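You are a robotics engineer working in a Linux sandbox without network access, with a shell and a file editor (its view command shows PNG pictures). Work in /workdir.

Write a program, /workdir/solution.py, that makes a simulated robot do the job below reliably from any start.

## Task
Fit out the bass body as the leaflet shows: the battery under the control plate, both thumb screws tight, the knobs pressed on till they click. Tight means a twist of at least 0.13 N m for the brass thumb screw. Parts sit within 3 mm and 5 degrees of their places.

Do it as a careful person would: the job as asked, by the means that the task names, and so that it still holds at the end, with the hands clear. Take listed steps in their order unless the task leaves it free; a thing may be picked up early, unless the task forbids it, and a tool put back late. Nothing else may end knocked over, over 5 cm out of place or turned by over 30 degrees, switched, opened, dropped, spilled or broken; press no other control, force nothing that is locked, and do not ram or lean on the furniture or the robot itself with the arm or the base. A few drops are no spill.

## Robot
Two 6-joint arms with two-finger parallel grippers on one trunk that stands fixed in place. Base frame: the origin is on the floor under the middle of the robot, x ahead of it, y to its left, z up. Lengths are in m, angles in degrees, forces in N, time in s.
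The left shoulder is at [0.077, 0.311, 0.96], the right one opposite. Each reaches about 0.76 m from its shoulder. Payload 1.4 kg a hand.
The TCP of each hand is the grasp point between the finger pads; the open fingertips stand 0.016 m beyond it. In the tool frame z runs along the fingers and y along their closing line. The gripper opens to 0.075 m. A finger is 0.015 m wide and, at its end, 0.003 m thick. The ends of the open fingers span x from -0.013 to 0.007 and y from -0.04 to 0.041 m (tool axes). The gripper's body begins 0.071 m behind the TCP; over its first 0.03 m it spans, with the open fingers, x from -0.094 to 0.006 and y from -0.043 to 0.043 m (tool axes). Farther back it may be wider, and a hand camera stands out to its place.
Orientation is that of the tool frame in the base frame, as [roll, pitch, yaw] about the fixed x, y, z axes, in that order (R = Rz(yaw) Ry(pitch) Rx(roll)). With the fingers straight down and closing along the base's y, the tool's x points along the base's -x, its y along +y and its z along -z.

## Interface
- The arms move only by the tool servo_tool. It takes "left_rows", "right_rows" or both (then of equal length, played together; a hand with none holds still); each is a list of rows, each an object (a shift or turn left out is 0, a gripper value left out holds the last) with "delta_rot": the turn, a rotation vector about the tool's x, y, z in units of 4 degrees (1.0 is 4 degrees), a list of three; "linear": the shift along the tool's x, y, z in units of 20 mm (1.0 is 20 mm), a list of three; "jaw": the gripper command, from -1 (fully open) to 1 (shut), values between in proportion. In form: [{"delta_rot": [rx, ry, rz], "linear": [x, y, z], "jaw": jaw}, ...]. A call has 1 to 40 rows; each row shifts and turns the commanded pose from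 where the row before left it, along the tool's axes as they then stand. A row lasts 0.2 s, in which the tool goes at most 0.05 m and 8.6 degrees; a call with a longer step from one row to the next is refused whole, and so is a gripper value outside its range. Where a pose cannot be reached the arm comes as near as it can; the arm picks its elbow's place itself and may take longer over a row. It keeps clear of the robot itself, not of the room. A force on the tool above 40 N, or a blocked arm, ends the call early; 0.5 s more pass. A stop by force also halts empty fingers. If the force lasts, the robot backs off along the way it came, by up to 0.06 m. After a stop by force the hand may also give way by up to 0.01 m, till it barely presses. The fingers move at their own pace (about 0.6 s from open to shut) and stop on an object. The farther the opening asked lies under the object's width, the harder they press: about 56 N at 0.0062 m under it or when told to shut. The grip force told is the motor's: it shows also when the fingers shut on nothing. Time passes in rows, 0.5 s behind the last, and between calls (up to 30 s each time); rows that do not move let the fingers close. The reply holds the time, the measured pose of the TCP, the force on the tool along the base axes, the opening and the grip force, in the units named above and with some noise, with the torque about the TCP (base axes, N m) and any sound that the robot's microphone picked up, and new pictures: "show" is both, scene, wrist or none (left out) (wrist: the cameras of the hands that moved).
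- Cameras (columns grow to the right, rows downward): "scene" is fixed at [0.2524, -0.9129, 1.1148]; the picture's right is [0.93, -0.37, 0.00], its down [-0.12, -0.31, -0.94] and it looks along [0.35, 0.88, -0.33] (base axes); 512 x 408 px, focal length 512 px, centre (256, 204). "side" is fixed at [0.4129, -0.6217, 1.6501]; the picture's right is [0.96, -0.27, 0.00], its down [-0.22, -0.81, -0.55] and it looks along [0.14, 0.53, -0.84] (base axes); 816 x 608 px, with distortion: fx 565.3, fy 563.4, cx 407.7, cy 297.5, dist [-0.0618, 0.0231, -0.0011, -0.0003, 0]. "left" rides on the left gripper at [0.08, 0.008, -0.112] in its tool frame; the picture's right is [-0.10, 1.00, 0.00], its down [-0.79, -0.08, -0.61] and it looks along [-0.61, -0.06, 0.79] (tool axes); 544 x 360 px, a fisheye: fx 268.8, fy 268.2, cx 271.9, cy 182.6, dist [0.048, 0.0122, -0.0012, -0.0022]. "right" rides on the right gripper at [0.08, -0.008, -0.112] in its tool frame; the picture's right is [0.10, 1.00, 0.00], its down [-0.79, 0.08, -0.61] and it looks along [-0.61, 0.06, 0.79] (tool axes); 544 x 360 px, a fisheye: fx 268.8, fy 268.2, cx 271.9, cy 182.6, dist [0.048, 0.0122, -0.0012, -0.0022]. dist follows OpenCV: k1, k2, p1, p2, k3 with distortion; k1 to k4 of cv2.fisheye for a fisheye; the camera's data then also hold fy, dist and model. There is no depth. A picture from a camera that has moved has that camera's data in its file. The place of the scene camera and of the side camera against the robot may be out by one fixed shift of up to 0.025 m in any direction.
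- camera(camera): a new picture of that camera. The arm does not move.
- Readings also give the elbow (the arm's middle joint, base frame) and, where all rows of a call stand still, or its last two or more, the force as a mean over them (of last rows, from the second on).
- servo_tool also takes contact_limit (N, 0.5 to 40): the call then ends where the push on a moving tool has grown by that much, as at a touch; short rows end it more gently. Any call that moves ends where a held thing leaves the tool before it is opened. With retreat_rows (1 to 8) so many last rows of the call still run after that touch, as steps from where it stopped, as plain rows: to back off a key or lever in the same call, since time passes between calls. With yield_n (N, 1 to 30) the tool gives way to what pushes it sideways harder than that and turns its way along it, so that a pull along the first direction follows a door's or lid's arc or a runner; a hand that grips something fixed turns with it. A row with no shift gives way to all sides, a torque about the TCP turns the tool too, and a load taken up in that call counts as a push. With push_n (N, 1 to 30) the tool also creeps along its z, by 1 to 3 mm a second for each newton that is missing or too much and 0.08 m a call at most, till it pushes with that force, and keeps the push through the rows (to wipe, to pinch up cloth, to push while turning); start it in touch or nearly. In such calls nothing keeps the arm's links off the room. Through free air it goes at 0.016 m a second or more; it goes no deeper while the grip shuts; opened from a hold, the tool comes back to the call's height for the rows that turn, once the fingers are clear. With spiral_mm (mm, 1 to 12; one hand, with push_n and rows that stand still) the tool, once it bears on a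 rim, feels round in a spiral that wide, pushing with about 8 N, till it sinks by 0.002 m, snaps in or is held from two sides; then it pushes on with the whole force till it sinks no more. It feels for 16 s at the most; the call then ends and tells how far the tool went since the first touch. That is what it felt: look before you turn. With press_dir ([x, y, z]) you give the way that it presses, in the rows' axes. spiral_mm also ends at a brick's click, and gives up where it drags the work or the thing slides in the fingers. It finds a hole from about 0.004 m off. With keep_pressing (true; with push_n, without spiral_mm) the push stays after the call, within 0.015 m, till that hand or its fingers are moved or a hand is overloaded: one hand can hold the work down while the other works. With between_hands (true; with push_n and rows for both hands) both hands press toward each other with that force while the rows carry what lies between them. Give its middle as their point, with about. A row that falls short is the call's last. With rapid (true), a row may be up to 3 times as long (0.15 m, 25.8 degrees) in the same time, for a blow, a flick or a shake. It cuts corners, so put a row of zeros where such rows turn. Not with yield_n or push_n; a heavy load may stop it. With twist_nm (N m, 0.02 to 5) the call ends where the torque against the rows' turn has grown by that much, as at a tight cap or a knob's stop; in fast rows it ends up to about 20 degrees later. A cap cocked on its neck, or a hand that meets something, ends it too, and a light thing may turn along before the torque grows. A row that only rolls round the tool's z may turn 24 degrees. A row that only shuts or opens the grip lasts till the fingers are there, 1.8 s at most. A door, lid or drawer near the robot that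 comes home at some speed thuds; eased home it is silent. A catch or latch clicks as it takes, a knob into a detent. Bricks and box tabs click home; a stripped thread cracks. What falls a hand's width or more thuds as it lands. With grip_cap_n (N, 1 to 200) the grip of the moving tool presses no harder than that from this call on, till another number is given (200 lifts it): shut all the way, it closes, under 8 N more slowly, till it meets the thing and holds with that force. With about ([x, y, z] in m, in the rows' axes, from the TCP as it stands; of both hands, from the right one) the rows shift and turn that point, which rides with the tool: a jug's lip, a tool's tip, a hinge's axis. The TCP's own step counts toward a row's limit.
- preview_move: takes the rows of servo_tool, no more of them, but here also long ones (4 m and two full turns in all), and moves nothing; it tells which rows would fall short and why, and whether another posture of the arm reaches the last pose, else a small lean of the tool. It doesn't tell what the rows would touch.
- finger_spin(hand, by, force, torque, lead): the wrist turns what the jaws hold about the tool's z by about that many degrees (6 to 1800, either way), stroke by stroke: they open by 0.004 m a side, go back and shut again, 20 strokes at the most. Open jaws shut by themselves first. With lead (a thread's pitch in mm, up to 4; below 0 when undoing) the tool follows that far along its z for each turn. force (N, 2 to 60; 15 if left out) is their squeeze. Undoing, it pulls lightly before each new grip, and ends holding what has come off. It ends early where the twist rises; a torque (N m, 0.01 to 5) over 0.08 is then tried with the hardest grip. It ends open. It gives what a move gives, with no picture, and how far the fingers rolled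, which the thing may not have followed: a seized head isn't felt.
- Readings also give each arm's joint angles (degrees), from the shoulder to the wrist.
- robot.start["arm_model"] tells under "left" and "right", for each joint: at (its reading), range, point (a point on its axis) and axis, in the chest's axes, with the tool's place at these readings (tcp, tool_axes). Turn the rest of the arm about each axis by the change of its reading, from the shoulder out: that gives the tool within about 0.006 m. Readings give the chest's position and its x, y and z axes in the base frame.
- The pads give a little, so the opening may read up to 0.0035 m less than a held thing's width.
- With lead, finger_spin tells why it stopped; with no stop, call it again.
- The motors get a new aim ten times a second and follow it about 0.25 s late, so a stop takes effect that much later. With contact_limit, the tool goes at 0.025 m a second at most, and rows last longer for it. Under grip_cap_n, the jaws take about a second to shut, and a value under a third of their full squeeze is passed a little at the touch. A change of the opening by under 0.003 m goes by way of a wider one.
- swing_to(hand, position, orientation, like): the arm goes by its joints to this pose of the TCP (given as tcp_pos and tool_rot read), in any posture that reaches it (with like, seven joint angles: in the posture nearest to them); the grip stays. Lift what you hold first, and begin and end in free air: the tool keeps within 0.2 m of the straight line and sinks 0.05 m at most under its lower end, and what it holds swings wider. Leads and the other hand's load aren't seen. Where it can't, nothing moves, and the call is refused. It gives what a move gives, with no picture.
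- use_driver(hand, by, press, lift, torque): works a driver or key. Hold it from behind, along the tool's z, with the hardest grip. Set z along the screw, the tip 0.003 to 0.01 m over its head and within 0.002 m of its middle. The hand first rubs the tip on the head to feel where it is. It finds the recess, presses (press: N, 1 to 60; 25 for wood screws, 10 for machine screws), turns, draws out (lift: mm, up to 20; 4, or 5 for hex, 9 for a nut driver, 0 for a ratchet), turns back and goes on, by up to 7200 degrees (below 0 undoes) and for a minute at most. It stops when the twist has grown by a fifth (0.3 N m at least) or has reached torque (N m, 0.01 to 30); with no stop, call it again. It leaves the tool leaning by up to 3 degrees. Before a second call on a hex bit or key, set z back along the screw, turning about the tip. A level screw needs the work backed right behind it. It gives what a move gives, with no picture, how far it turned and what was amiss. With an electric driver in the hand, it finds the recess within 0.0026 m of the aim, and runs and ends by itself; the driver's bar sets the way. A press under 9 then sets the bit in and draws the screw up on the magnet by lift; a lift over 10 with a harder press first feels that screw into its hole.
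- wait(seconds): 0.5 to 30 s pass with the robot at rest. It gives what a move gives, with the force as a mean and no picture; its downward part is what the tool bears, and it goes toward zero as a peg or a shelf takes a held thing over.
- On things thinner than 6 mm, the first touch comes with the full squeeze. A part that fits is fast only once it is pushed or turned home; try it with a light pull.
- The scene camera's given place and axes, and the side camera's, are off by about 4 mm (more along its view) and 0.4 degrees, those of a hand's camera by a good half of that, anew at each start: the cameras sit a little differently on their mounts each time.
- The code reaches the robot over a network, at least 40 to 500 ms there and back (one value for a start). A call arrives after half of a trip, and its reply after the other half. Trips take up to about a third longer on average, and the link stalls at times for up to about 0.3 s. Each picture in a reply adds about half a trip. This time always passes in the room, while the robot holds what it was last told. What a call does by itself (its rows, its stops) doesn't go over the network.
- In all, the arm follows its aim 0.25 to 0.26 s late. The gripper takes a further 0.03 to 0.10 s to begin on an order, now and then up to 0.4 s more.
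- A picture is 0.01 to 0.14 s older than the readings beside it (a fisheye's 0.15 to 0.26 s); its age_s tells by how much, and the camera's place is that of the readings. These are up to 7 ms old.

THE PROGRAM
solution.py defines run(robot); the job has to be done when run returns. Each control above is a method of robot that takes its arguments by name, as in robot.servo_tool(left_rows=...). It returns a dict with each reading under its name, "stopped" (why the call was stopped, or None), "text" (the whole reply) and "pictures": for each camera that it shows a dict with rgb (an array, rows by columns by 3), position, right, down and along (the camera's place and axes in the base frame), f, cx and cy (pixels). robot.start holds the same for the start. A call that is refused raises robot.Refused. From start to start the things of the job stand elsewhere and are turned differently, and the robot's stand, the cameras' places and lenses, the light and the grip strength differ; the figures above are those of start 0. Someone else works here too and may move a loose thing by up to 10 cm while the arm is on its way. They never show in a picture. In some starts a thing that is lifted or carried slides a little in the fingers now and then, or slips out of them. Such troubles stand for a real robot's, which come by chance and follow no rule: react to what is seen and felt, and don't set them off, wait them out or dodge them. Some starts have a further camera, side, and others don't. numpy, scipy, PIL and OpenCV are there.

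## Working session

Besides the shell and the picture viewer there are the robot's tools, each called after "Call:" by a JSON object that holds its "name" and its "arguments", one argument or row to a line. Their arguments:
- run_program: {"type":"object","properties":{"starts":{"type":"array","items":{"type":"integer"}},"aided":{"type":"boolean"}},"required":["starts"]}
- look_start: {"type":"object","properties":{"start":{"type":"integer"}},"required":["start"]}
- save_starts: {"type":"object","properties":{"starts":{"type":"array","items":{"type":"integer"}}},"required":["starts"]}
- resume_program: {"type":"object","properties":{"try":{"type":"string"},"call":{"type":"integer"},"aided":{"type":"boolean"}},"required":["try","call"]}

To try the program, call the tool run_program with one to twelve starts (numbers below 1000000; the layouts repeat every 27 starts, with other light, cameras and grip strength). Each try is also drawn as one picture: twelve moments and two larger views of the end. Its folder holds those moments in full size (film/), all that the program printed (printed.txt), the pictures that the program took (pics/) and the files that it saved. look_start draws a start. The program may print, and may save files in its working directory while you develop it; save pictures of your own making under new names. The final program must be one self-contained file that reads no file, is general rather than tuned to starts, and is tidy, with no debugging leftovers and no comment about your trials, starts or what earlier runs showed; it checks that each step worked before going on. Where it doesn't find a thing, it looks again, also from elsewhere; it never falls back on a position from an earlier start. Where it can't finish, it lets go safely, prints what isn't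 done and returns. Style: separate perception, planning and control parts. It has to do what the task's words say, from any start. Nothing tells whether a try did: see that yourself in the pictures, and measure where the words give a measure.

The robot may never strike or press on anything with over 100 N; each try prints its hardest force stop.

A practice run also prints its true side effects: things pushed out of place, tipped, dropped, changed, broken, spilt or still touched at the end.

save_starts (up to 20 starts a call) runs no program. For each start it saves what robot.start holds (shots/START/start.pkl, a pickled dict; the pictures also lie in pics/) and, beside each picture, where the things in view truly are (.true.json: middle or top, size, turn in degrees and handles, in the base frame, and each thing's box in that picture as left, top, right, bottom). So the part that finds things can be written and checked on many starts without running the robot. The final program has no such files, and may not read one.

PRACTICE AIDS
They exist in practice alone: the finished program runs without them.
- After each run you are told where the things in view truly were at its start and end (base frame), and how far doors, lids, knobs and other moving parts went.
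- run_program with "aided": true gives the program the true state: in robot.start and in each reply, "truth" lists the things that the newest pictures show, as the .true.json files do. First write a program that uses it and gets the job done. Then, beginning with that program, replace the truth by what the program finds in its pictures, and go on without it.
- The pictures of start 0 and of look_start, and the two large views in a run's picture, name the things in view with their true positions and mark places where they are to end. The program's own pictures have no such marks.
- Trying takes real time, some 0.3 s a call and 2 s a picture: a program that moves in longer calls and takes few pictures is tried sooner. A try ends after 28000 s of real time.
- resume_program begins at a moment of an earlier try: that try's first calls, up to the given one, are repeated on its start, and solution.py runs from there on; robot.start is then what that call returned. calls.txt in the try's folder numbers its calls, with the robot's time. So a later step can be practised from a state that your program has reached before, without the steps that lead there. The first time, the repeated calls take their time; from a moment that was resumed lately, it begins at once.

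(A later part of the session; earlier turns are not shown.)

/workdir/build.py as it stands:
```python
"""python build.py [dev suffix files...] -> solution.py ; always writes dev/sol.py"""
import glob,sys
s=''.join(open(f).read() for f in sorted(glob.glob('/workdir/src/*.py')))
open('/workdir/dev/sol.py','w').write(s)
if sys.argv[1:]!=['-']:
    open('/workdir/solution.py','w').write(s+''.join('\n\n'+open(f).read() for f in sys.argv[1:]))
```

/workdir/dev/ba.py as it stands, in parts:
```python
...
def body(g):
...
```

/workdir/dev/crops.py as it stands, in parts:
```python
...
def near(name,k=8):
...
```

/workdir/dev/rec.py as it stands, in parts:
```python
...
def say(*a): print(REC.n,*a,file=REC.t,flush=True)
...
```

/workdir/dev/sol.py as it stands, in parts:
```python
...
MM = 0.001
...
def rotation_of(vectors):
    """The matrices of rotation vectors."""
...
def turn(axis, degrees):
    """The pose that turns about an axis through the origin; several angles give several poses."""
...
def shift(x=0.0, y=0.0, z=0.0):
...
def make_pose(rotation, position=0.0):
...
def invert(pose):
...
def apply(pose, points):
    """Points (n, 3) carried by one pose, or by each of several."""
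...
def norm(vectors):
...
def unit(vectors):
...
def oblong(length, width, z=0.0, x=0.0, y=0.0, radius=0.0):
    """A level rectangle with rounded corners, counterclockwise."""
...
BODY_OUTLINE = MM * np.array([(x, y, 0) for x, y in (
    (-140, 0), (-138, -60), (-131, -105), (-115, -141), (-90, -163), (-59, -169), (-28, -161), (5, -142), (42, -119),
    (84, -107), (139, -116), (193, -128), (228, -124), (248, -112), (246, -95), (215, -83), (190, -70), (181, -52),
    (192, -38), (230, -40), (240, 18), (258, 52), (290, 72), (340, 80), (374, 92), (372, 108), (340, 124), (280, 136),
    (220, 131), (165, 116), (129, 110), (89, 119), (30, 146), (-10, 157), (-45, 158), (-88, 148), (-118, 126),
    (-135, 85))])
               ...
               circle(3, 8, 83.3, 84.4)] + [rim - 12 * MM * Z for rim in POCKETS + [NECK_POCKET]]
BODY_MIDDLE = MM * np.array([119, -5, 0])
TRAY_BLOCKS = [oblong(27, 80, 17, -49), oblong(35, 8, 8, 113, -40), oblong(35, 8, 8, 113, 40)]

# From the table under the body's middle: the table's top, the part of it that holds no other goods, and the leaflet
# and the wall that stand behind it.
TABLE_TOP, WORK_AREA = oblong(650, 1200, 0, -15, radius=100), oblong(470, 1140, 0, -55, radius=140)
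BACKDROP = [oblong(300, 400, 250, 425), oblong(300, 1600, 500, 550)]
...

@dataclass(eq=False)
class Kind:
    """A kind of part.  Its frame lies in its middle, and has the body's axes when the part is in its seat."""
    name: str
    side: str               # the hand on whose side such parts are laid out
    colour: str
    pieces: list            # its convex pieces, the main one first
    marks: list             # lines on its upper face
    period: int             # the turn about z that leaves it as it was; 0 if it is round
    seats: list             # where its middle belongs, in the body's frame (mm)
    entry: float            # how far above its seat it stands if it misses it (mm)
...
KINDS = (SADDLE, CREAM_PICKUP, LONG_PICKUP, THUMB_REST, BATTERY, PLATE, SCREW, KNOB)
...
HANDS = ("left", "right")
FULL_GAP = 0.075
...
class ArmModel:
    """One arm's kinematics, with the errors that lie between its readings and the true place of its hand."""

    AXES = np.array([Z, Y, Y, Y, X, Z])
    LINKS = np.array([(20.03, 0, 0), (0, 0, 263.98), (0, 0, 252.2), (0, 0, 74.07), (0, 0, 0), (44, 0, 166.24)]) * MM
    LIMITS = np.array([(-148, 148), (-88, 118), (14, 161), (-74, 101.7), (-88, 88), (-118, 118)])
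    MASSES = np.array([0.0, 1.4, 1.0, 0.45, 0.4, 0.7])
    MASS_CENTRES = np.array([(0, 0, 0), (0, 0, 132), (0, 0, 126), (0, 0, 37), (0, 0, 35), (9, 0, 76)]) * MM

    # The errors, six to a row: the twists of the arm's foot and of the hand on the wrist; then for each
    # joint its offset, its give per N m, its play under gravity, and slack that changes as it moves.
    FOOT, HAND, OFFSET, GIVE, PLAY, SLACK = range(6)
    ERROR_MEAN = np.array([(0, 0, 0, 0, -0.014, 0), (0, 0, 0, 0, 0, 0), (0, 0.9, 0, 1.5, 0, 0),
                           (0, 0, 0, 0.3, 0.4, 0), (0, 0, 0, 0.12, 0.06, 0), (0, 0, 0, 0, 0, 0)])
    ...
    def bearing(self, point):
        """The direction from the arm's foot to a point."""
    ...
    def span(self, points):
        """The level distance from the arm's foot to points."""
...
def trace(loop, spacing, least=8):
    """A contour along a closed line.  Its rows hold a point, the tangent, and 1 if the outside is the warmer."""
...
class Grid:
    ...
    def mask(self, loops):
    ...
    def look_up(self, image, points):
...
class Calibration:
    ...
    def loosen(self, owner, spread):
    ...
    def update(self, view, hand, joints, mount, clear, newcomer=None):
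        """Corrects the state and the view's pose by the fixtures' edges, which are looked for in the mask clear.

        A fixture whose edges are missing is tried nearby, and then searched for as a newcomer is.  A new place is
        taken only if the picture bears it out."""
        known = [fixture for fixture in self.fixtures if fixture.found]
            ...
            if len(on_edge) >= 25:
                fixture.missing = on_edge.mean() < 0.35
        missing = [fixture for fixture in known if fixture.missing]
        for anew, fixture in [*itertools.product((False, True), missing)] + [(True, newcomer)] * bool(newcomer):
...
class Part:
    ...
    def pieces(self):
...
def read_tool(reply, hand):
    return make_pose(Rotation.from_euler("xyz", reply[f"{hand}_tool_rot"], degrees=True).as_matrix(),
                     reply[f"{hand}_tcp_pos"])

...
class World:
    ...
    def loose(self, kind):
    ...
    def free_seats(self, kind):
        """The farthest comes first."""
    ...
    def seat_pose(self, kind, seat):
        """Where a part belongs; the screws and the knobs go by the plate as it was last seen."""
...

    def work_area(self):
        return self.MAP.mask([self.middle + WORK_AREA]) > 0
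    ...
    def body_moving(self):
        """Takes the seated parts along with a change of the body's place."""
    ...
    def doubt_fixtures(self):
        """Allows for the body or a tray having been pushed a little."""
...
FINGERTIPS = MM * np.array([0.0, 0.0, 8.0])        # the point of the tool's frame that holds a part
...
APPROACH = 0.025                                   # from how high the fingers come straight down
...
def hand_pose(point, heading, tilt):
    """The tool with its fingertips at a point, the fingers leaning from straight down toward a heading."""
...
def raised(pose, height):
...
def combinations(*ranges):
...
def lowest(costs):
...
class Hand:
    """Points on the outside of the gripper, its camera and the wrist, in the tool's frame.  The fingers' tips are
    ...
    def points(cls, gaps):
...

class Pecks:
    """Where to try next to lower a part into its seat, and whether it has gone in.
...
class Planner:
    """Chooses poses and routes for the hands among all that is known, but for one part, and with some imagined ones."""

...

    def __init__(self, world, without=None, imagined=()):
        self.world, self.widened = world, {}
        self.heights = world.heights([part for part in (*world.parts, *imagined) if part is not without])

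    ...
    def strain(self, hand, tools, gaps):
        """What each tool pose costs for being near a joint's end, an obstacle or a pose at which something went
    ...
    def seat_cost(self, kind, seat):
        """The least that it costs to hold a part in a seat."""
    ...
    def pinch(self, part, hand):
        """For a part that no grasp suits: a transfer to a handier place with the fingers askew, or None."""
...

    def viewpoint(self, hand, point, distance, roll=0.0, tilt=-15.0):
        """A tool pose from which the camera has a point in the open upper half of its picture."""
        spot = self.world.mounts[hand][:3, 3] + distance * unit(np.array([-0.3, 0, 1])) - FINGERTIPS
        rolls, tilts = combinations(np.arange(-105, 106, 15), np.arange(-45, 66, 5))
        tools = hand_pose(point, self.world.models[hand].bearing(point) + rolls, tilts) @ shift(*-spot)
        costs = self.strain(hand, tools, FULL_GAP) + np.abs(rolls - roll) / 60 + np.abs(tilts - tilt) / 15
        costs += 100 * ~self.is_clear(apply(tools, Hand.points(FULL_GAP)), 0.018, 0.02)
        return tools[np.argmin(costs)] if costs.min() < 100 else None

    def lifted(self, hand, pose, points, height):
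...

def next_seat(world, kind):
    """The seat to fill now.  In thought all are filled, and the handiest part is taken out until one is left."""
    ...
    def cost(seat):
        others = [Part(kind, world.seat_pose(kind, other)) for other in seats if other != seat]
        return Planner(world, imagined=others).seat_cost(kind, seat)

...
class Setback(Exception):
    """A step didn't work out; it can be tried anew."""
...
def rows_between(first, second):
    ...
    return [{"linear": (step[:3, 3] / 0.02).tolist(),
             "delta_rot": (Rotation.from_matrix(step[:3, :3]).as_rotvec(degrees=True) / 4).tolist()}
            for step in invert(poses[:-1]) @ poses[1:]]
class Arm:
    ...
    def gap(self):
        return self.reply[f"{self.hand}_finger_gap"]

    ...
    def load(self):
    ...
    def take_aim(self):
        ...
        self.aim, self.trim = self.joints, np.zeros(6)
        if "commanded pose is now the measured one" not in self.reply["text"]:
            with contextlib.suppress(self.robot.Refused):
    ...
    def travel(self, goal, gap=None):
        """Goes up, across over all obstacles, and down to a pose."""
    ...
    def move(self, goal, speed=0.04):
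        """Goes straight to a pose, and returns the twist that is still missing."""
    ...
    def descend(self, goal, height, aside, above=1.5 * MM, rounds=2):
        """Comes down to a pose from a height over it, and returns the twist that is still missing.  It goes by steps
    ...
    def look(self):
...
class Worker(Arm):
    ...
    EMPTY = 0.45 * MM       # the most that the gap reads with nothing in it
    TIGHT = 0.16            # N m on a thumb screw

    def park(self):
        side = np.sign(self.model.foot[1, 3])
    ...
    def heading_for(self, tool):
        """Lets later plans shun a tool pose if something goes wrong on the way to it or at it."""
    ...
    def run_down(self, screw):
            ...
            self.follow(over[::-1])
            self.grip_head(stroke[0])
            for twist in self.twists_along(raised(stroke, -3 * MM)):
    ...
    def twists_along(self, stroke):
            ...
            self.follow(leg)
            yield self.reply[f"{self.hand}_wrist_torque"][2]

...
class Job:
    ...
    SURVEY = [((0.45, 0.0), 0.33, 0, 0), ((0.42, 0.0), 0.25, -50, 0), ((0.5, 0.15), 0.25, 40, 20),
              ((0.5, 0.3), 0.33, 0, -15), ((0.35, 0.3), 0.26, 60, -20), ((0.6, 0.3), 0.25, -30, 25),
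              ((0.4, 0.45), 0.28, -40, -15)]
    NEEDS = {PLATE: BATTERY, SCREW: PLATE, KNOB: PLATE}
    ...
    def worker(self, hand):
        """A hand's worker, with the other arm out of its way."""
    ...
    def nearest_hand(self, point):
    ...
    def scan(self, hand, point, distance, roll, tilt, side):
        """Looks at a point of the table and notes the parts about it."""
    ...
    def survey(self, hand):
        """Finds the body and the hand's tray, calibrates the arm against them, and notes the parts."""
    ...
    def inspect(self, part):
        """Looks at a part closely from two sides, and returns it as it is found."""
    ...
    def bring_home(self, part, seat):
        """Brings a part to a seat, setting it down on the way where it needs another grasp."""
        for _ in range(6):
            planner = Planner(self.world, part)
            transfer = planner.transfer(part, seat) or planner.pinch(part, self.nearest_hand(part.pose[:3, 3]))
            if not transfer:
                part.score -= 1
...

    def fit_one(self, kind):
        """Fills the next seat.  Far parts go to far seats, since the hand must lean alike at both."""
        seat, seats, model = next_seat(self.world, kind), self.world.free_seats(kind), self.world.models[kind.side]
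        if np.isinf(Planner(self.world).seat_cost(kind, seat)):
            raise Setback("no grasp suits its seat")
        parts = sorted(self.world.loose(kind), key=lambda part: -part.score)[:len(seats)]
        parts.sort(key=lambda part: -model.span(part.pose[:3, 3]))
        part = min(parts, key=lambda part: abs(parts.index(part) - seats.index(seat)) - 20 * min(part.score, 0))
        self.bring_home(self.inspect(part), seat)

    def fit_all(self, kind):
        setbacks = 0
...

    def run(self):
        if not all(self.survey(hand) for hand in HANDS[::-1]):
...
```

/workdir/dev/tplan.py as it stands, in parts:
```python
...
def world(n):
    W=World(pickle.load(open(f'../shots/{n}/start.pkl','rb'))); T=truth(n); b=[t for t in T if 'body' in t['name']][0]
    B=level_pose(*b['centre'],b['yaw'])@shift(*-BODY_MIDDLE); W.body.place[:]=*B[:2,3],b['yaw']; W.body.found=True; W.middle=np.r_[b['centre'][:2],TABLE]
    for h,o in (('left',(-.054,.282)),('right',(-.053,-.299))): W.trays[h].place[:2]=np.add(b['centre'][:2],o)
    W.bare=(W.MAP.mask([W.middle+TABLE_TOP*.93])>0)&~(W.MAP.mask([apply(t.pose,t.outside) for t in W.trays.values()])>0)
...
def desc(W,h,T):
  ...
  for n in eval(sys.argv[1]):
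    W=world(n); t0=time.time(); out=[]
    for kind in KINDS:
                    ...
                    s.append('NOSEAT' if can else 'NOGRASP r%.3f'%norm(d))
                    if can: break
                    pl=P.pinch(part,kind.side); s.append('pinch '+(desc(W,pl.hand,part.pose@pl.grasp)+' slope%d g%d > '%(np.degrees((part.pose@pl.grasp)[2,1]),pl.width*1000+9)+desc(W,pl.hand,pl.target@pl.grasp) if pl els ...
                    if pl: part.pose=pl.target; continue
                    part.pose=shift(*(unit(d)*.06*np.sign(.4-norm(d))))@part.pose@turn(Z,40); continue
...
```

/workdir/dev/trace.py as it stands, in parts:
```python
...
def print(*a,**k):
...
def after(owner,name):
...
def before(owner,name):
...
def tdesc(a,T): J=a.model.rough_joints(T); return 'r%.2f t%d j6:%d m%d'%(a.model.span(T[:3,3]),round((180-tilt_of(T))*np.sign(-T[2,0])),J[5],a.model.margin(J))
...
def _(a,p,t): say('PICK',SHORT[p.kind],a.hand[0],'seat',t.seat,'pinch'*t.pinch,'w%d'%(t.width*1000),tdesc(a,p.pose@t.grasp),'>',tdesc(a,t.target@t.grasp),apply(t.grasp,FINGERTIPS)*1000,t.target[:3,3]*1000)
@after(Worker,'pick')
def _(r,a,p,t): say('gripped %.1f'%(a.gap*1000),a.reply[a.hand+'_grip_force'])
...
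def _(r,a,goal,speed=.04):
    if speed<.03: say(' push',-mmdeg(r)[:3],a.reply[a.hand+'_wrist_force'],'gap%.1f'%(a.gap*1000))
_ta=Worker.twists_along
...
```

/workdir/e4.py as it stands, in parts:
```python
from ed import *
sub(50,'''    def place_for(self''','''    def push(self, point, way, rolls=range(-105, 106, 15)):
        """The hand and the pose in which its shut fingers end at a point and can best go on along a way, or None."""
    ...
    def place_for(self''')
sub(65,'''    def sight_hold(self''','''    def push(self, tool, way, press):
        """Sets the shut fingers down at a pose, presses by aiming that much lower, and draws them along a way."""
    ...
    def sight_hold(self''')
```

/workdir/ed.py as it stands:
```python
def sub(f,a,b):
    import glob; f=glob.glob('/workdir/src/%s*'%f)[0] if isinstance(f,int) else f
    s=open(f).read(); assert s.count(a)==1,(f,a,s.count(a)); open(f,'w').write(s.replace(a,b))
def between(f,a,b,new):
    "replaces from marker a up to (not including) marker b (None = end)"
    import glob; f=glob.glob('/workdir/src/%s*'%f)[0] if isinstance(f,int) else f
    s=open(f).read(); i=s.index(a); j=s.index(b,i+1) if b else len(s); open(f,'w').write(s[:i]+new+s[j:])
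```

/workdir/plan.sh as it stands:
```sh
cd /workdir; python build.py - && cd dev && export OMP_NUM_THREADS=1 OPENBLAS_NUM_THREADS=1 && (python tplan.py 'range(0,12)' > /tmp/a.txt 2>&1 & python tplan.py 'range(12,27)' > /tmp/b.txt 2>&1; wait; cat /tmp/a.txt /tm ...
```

View /workdir/v/a.png

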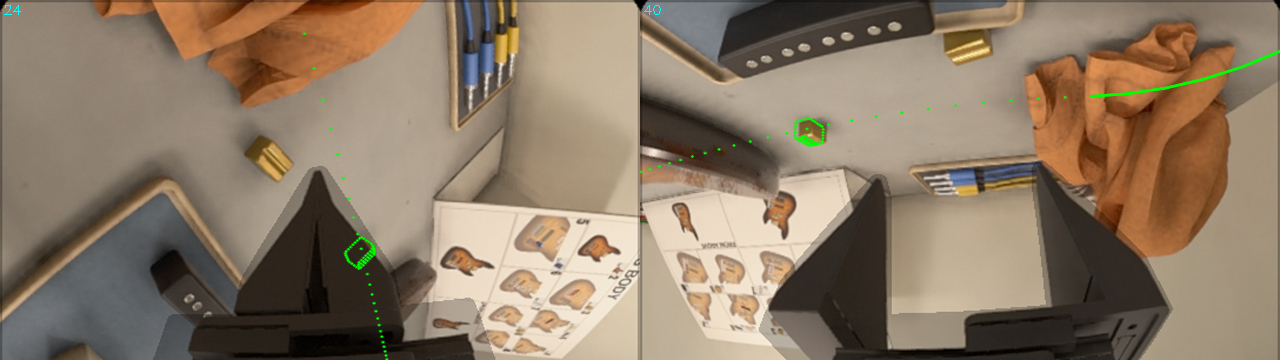

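```bash
cd /workdir && cat > e5.py <<'EOF'
from ed import *
sub(15,"TABLE_TOP, WORK_AREA = oblong(650, 1200, 0, -15, radius=100), oblong(470, 1140, 0, -55, radius=140)",
"""TABLE_TOP = oblong(650, 1200, 0, -15, radius=100)
WORK_AREA = MM * np.array([(x, side * y, 0) for side in (1, -1)
                           for x, y in ((230, 340), (90, 560), (-220, 560), (-295, 460))[::side]])""")
sub(15,"BODY_MIDDLE = MM * np.array([119, -5, 0])\n","""BODY_MIDDLE = MM * np.array([119, -5, 0])
PULL_POINT, PUSH_POINT = MM * np.array([(127, -10, -9), (184, -2, -9)])     # for sliding it toward its neck, and back
""")
sub(20,"(14, 161)","(20, 161)")
between(50,"    def viewpoint(","        costs += 100 * ~",'''    def viewpoint(self, hand, point, distance, roll=0.0, tilt=-15.0):
        """A tool pose from which the camera has a point in the open upper half of its picture, from farther than the
        distance only if it can't get so near."""
        rolls, tilts, farther = combinations(np.arange(-105, 106, 15), np.arange(-45, 66, 5), (0, 0.025, 0.05, 0.08))
        spots = self.world.mounts[hand][:3, 3] + np.outer(distance + farther, unit(np.array([-0.3, 0, 1])))
        tools = hand_pose(point, self.world.models[hand].bearing(point) + rolls, tilts)
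        tools[:, :3, 3] += (tools[:, :3, :3] @ (FINGERTIPS - spots)[..., None])[..., 0]
        costs = self.strain(hand, tools, FULL_GAP) + np.abs(rolls - roll) / 60 + np.abs(tilts - tilt) / 15 + 150 * farther
''')
sub(50,'''class Pecks:''','''@dataclass
class Push:
    """One hand sets its shut fingers down at a tool pose, aims lower by press, and draws them along a way."""
    hand: str
    tool: np.ndarray
    way: np.ndarray
    press: float


class Pecks:''')
between(50,"    def push(self","    def place_for(",'''    def push(self, point, way, press):
        """The best push with the fingers' lowest end at a point, or None."""
        headings, tilts, rolls = combinations(range(-90, 91, 10), range(-40, 76, 5), range(-105, 106, 15))
        tools, costs = [], []
        for hand, model in self.world.models.items():
            poses = hand_pose(point, model.bearing(point) + headings, tilts) @ turn(Z, rolls)
            tips = apply(poses, Hand.points(0.0)[Hand.TIPS])
            poses[:, :3, 3] += point - tips.mean(1, where=tips[..., 2:] < tips[..., 2:].min(1, keepdims=True) + MM)
            tools.append(poses)
            costs.append(self.strain(hand, raised(poses, 3 * MM), 0.0) + np.abs(tilts) / 20
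                         + self.strain(hand, shift(*1.2 * way) @ raised(poses, APPROACH), 0.0))
        hand, best = lowest(np.array(costs))
        return Push(HANDS[hand], tools[hand][best], way, press) if np.isfinite(costs[hand][best]) else None

    def drag(self, part, hand):
        """For a part at the end of an arm's reach: a push on its top that draws it nearer over level ground, or None."""
        model, piece = self.world.models[hand], part.pieces[0]
        top = np.r_[piece.mean(0)[:2], piece[:, 2].max()]
        if model.span(top) < 0.675:
            return None
        angles, corners = np.arange(-45, 46, 15), apply(part.pose, 1.3 * part.kind.corners)
        ways = turn(Z, model.bearing(top) + angles)[:, None, :3, 0] * -np.arange(0.004, 0.09, 0.004)[:, None]
        ground = World.MAP.look_up(self.heights, ways[..., None, :] + corners).max(-1)
        free = np.cumprod(ground < World.MAP.look_up(self.heights, top) + MM, 1)
        gains = free * norm(ways) * np.cos(np.radians(angles))[:, None] ** 2
        way = ways[lowest(-gains)]
        return self.push(top - 3 * MM * unit(way), way, 0.014) if gains.max() > 0.015 else None

    def slide(self, distance):
        """A push in one of its pockets that slides the body so far along its own x, or None."""
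        pose = self.world.body.pose
        return self.push(apply(pose, PULL_POINT if distance > 0 else PUSH_POINT), distance * pose[:3, 0], 0.025)

''')
sub(50,'''def next_seat(world, kind):''','''def pull_needed(world):
    """How far the body must slide along its own x for all its seats to be in easy reach."""
    seats = np.array([world.seat_pose(kind, seat)[:3, 3] for kind in KINDS for seat in range(len(kind.seats))])
    farthest = np.min([model.span(seats) for model in world.models.values()], 0).max()
    return -np.sign(world.body.pose[0, 0]) * (farthest - 0.57) * (farthest > 0.66)


def next_seat(world, kind):''')
between(65,"    def push(self","    def sight_hold(",'''    def push(self, push):
        """Makes a push, and returns the level way that the fingertips have gone."""
        with self.heading_for(push.tool):
            self.travel(raised(push.tool, APPROACH), 0.0)
            self.look()
            self.descend(raised(push.tool, 3 * MM), APPROACH, 2 * MM)
            self.world.doubt_fixtures()
            for share in np.linspace(0, 1, 2 + int(norm(push.way) / 0.015)):
                missing = self.move(shift(*share * push.way) @ raised(push.tool, -push.press), speed=0.025)
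                self.trim = np.clip(self.trim + 0.6 * missing * (1, 1, 0, 1, 1, 1), -self.MOST_TRIM, self.MOST_TRIM)
            gone = apply(self.pose, FINGERTIPS) - apply(push.tool, FINGERTIPS)
            self.trim = np.zeros(6)
            self.move(shift(*gone - 3 * MM * unit(push.way)) @ raised(push.tool, 5 * MM))
            self.move(raised(self.pose, APPROACH + 5 * MM))
        return gone * (1, 1, 0)

''')
sub(65,"    TIGHT = 0.16            # N m on a thumb screw\n","    TIGHT = 0.16            # N m on a thumb screw\n    MOST_TRIM = np.repeat([0.07, 0.35], 3)      # in a push\n")
sub(70,'''              ((0.5, 0.3), 0.33, 0, -15), ((0.35, 0.3), 0.26, 60, -20), ((0.6, 0.3), 0.25, -30, 25),
              ((0.4, 0.45), 0.28, -40, -15)]''','''              ((0.5, 0.3), 0.33, 0, -15), ((0.35, 0.3), 0.26, 60, -20), ((0.3, 0.2), 0.27, 0, -15),
              ((0.72, 0.25), 0.27, 10, 25), ((0.6, 0.3), 0.25, -30, 25), ((0.4, 0.45), 0.28, -40, -15)]''')
between(70,"        for _ in range(6):\n            planner","            if not transfer:",'''        for _ in range(8):
            planner, hand = Planner(self.world, part), self.nearest_hand(part.pose[:3, 3])
            transfer = planner.transfer(part, seat)
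            if not transfer and (drag := planner.drag(part, hand)):
                part.pose = shift(*self.worker(drag.hand).push(drag)) @ part.pose
                part = self.inspect(part)
                continue
            transfer = transfer or planner.pinch(part, hand)
''')
between(70,"    def run(self):","        missing = [",'''    def slide_body(self, goal):
        """Slides the body along its own x until it is abreast of a point, and returns whether it got there."""
        for attempts_left in reversed(range(5)):
            distance = apply(invert(self.world.body.pose), goal)[0]
            push = attempts_left and abs(distance) > 0.02 and Planner(self.world).slide(1.05 * distance)
            if not push:
                return abs(distance) < 0.03
            try:
                gone = self.worker(push.hand).push(push)
                with self.world.body_moving():
                    self.world.body.place[:2] += (gone - 8 * MM * unit(gone))[:2]
            except Setback as setback:
                print(f"body: {setback}")
            self.world.calibration.loosen(self.world.body, (3 * MM, 3 * MM, 1.5))
            for roll in (0, -30, 30):
                self.scan(push.hand, apply(self.world.body.pose, 0.04 * X)[:2], 0.3, roll, 0, push.hand)

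    def run(self):
        if not all(self.survey(hand) for hand in HANDS[::-1]):
            print("NOT DONE: the body or a tray wasn't found, so nothing is fitted")
            return
        origin = self.world.body.pose
        self.slide_body(apply(origin, pull_needed(self.world) * X))
        for kind in KINDS:
            if kind not in self.NEEDS or not self.world.free_seats(self.NEEDS[kind]):
                self.fit_all(kind)
        if not self.slide_body(origin[:3, 3]):
            print("NOT DONE: the body isn't back in its place")
''')
sub('dev/tplan.py',"""                    if can: break
""","""                    if can: break
                    if (dr:=P.drag(part,kind.side)): s.append('drag %s %s'%(desc(W,dr.hand,dr.tool),np.round(dr.way[:2]*1000))); part.pose=shift(*dr.way)@part.pose; continue
""")
sub('dev/tplan.py',"W.trays[h].place[:2]=np.add(b['centre'][:2],o)","W.trays[h].place[:2]=np.add(b['centre'][:2],o); W.trays[h].found=True")
sub('dev/tplan.py',"W=world(n); t0=time.time(); out=[]","W=world(n); t0=time.time(); out=[]; W.body.place[:2]+=pull_needed(W)*W.body.pose[:2,0]")
sub('dev/trace.py',"@after(Worker,'pick')","""@before(Worker,'push')
def _(a,p): say('PUSH',a.hand[0],tdesc(a,p.tool),p.way*1000)
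@after(Worker,'push')
def _(r,a,p): say('gone',r*1000)
@after(Worker,'pick')""")
EOF
python e5.py; rm e4.py e5.py; time bash plan.sh
```

```text
0 34s saddle0:NOGRASP r0.663,pinch r0.66 t51 j6:25 m9 slope2 g32 > r0.46 t51 j6:85 m32,l2 long0:NOGRASP r0.579,pinch r0.58 t36 j6:-44 m29 slope-4 g60 > r0.40 t36 j6:-17 m44,l0 rest0:r4,l0 battery0:r5,r2 screw0:NOGRASP r0.703,drag r0.70 t50 j6:-95 m17 [-42. -13.],r1 screw1:r7,r1
1 36s saddle0:NOGRASP r0.477,pinch r0.48 t18 j6:-11 m49 slope-3 g53 > r0.38 t18 j6:16 m61,l0 saddle3:r5,r2 battery0:r5,r2 screw0:r6,r1
2 5s cream1:l3,l0
3 12s saddle1:l8,r2 saddle2:l5,l3 saddle3:l6,l3 cream1:l3,l0 battery0:r5,r2
4 9s saddle3:l4,r1 battery0:r6,r2 knob1:NOGRASP r0.554,pinch r0.55 t51 j6:-63 m29 slope1 g53 > r0.37 t51 j6:42 m35,r2
5 10s battery0:r5,r2 knob0:r5
6 47s long0:l6 battery0:r5,r2 screw0:r6,r1
7 8s cream0:l3,r1 long0:NOGRASP r0.695,drag r0.69 t50 j6:95 m22 [-36.  17.],NOGRASP r0.657,pinch r0.65 t52 j6:7 m14 slope-13 g74 > r0.41 t52 j6:96 m21,l1
8 42s long0:NOGRASP r0.721,drag r0.71 t59 j6:94 m19 [-80.   8.],NOGRASP r0.641,pinch r0.63 t48 j6:44 m17 slope8 g74 > r0.39 t48 j6:96 m21,l0 battery0:r5,r2 screw0:r6,r2
9 7s saddle3:r4,r2 rest0:r7,r0 screw0:r6
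10 6s saddle2:l5,l2
11 8s saddle0:NOGRASP r0.665,pinch r0.65 t47 j6:-3 m18 slope2 g39 > r0.37 t47 j6:69 m43,l0 battery0:r5,r2
12 4s 
13 7s saddle1:NOGRASP r0.487,pinch r0.49 t9 j6:16 m26 slope-3 g39 > r0.45 t9 j6:-92 m25,l2 long0:NOGRASP r0.549,pinch r0.55 t25 j6:-48 m25 slope-2 g53 > r0.45 t25 j6:58 m55,l0 rest0:r4,l0
14 6s cream0:l5,r2 long0:NOGRASP r0.662,pinch r0.66 t51 j6:24 m15 slope5 g46 > r0.39 t51 j6:84 m33,l0 rest0:NOGRASP r0.636,pinch r0.64 t47 j6:15 m18 slope-2 g60 > r0.37 t47 j6:86 m31,r0
15 31s long0:NOGRASP r0.689,drag r0.68 t45 j6:95 m17 [-43.  21.],l2 battery0:r5 screw1:r7,r0
16 30s screw0:r7,r2
17 7s battery0:r7,r2
18 6s saddle0:NOGRASP r0.733,drag r0.72 t59 j6:94 m9 [-74.  15.],l1 saddle1:NOGRASP r0.672,pinch r0.67 t51 j6:7 m13 slope-3 g46 > r0.38 t51 j6:-46 m37,l3 cream0:l3,r1 long0:NOGRASP r0.597,pinch r0.59 t33 j6:55 m19 slope11 g46 > r0.40 t33 j6:83 m34,l1 screw0:NOGRASP r0.724,drag r0.71 t59 j6:-94 m17 [-78.  40.],r1
19 11s saddle2:l4,r2 rest0:r3,r0 battery0:r5,r2
20 6s 
21 13s saddle3:l5,r2 rest0:r9,r1 battery0:r5,r2 knob1:r6
22 9s saddle0:NOGRASP r0.688,drag r0.68 t45 j6:95 m18 [-33.  15.],l4 saddle1:l5,r2 cream0:l4,r1 rest0:NOGRASP r0.690,pinch r0.68 t53 j6:28 m15 slope14 g32 > r0.45 t53 j6:33 m42,r1
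23 9s saddle1:l7,r2 cream0:l5,l2 rest0:r5,r0
24 12s saddle1:NOGRASP r0.552,pinch r0.55 t38 j6:-72 m10 slope0 g74 > r0.38 t38 j6:-75 m42,l2 rest0:NOGRASP r0.582,pinch r0.58 t45 j6:-10 m49 slope1 g74 > r0.46 t45 j6:80 m37,r1 battery0:r5,r2
25 4s 
26 11s saddle0:l6 saddle2:l5,r2 battery0:r7,r2
real	3m46.737s
user	6m22.512s
sys	0m5.435s
```

```bash
cd /workdir && cat > dev/mock.py <<'EOF'
"control-flow smoke test with an ideal fake robot and stubbed perception: mock.py layouts p_stop p_slip"
import sol; from tplan import *; import random,traceback
PS,PL=float(sys.argv[2]),float(sys.argv[3])
class Fake:
    class Refused(Exception): pass
    def __init__(s,n):
        s.start=pickle.load(open(f'../shots/{n}/start.pkl','rb')); s.start.setdefault('text',''); s.T={h:read_tool(s.start,h) for h in HANDS}; s.g={h:.075 for h in HANDS}; s.w=0; s.n=0; s.legs=0; s.rows=0
    def rep(s,stop=None):
        r={'stopped':stop,'text':'commanded pose is now the measured one' if stop else '','pictures':s.start['pictures'],'heard':'snap'}; s.n+=1
        for h in HANDS: r.update({h+'_tcp_pos':s.T[h][:3,3].tolist(),h+'_tool_rot':Rotation.from_matrix(s.T[h][:3,:3]).as_euler('xyz',True).tolist(),h+'_finger_gap':s.g[h],h+'_wrist_torque':[0,0,.4*(s.g[h]<.02 and random.random()<.4)],h+'_wrist_force':[0,0,0]})
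        return r
    def swing_to(s,**k): return s.rep()
    def servo_tool(s,**k):
        for h in HANDS:
            assert len(k.get(h+'_rows',[]))<=40
            for r in k.get(h+'_rows',[]):
                assert norm(r['linear'])<=2.5 and norm(r['delta_rot'])<=2.15,r; s.rows+=1
                s.T[h]=s.T[h]@make_pose(rotation_of(np.radians(r['delta_rot'])*4),np.array(r['linear'])*.02)
                if 'jaw' in r: assert -1<=r['jaw']<=1; s.g[h]=max((1-r['jaw'])/2*.075,min(s.w,s.g[h]))
            if h+'_rows' in k and s.g[h]==s.w and random.random()<PL: s.g[h]=0; return s.rep('slip')
        return s.rep('force' if random.random()<PS else None)
def wrapm(o,n,f):
    old=getattr(o,n); setattr(o,n,lambda *a,**k:(f(*a,**k),old(*a,**k))[1])
wrapm(Worker,'pick',lambda a,p,t:setattr(a.robot,'w',max(t.width-.002,.002))); wrapm(Worker,'grip_head',lambda a,*t:setattr(a.robot,'w',.018)); wrapm(Worker,'push',lambda a,*t:setattr(a.robot,'w',-1))
World.take_in=lambda *a:'view'; sol.fit_part=lambda k,g,*a:g; sol.likeness=lambda *a:(1,.9)
def notice(W,views,side,expected=()):
    W.parts+=[p for p in expected if p not in W.parts]
    if not expected and random.random()<.3: W.parts+=[p for p in W.all if p not in W.parts]
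World.notice=notice
sol.print=lambda *a: None if 'fitted' in a[0] and 'All' not in a[0] else print(*a,end=' | ')
for n in eval(sys.argv[1]):
    random.seed(n); R=Fake(n%27); W=world(n%27); W.all=list(W.parts); W0=sol.World; t=time.time()
    class Pre(W0):
        def __new__(c,s): return W
    sol.World=Pre; print(n,end=' ')
    try: sol.run(R)
    except Exception: traceback.print_exc()
    sol.World=W0; print(R.n,'calls',R.rows,'rows %ds'%(time.time()-t),flush=True)
EOF
python build.py - && cd dev && export OMP_NUM_THREADS=1 && (python mock.py '[4,18]' 0 0 > /tmp/a.txt 2>&1 & python mock.py '[12,25,31]' 0.01 0.01 > /tmp/b.txt 2>&1; wait; cat /tmp/a.txt /tmp/b.txt | cut -c1-900)
```

```text
4 All parts are fitted. | 628 calls 3707 rows 19s
18 All parts are fitted. | 713 calls 4076 rows 12s
12 saddle: force | thumb screw: slip | thumb screw: slip | thumb screw: force | thumb screw: no grasp suits its seat | thumb screw: no grasp suits its seat | thumb screw: no grasp suits its seat | thumb screw: no grasp suits its seat | thumb screw: no grasp suits its seat | a look was left out: force | thumb screw: no grasp suits its seat | thumb screw: no grasp suits its seat | thumb screw: no grasp suits its seat | knob: force | knob: force | NOT DONE: 2 x thumb screw | 558 calls 3665 rows 18s
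25 saddle: force | battery: force | control plate: force | thumb screw: slip | knob: force | All parts are fitted. | 599 calls 3534 rows 11s
31 saddle: slip | thumb rest: force | thumb screw: slip | thumb screw: slip | thumb screw: slip | knob: force | knob: force | All parts are fitted. | 919 calls 5090 rows 18s
```

```bash
cd /workdir && cat > e.py <<'EOF'
from ed import *
sub(50,'''among all that is known, but for one part, and with some imagined ones."""''','''among the known things, less some parts and plus imagined ones."""''')
sub(50,"def __init__(self, world, without=None, imagined=()):","def __init__(self, world, *without, imagined=()):")
sub(50,"if part is not without])","if part not in without])")
sub(50,"return Planner(world, imagined=others).seat_cost(kind, seat)","return Planner(world, *world.loose(kind), imagined=others).seat_cost(kind, seat)")
between(70,"    def fit_one(","    def fit_all(",'''    def fit_one(self, kind):
        """Fills the next seat.  A part that lies on the body is taken first, and one that couldn't be grasped last.
        Else far parts go to far seats, since the hand must lean alike at both."""
        seat, seats, model = next_seat(self.world, kind), self.world.free_seats(kind), self.world.models[kind.side]
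        parts = sorted(self.world.loose(kind), key=lambda part: -part.score)[:len(seats)]
        parts.sort(key=lambda part: -model.span(part.pose[:3, 3]))
        part = min(parts, key=lambda part: (-min(part.score, 0), not self.world.is_on_body(part),
                                            abs(parts.index(part) - seats.index(seat))))
        self.bring_home(self.inspect(part), seat)

''')
sub(70,'''            transfer = planner.transfer(part, seat)
''','''            if np.isinf(planner.seat_cost(part.kind, seat)):
                raise Setback("no grasp suits its seat")
            transfer = planner.transfer(part, seat)
''')
sub(45,"    def work_area(self):",'''    def is_on_body(self, part):
        return self.MAP.look_up(self.MAP.mask([apply(self.body.pose, BODY_OUTLINE)]), part.pose[:3, 3]) > 0

    def work_area(self):''')
EOF
python e.py; python build.py - && cd dev && export OMP_NUM_THREADS=1 && (python mock.py '[12,20]' 0.03 0.03 > /tmp/a.txt 2>&1 & python mock.py '[12,10]' 0.01 0.01 > /tmp/b.txt 2>&1; wait; cat /tmp/a.txt /tmp/b.txt | cut -c1-700); cd ..; python build.py dev/rec.py dev/trace.py; df -h . | tail -1
```

```text
12 a look was left out: force | a look was left out: force | saddle: force | saddle: force | saddle: force | a look was left out: force | saddle: slip | saddle: force | saddle: force | saddle: force | saddle: force | saddle: slip | a look was left out: force | cream pickup: force | cream pickup: force | cream pickup: slip | cream pickup: slip | cream pickup: force | long pickup: force | long pickup: force | thumb rest: force | battery: slip | a look was left out: force | a look was left out: force | battery: force | battery: force | battery: force | battery: slip | a look was left out: force | a look was left out: force | battery: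 slip | battery: force | battery: force | battery: no grasp br
20 a look was left out: force | saddle: slip | saddle: slip | saddle: force | saddle: force | a look was left out: force | saddle: slip | a look was left out: force | a look was left out: force | a look was left out: force | a look was left out: force | a look was left out: force | a look was left out: force | a look was left out: force | a look was left out: force | a look was left out: force | saddle: force | a look was left out: force | saddle: force | cream pickup: force | cream pickup: slip | a look was left out: force | cream pickup: slip | cream pickup: slip | a look was left out: force | cream pickup: force | cream pickup: force | cream pickup: force | cream pickup: slip | cream pick
12 saddle: force | thumb screw: slip | thumb screw: slip | thumb screw: force | thumb screw: slip | thumb screw: force | thumb screw: force | thumb screw: force | thumb screw: force | knob: slip | knob: slip | All parts are fitted. | 855 calls 5041 rows 21s
10 a look was left out: force | saddle: force | cream pickup: force | thumb rest: force | thumb rest: no grasp brings it to its seat | thumb rest: force | thumb rest: no grasp brings it to its seat | thumb rest: no grasp brings it to its seat | thumb rest: no grasp brings it to its seat | thumb rest: no grasp brings it to its seat | thumb rest: no grasp brings it to its seat | thumb rest: no grasp brings it to its seat | thumb screw: force | thumb screw: force | thumb screw: force | thumb screw: force | thumb screw: force | NOT DONE: 1 x thumb rest | 682 calls 4755 rows 29s
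/dev/vda        252G  4.1G   78G   5% /
```

```bash
grep -c Traceback /tmp/a.txt /tmp/b.txt; cd /workdir
```

```text
/tmp/a.txt:0
/tmp/b.txt:0
```

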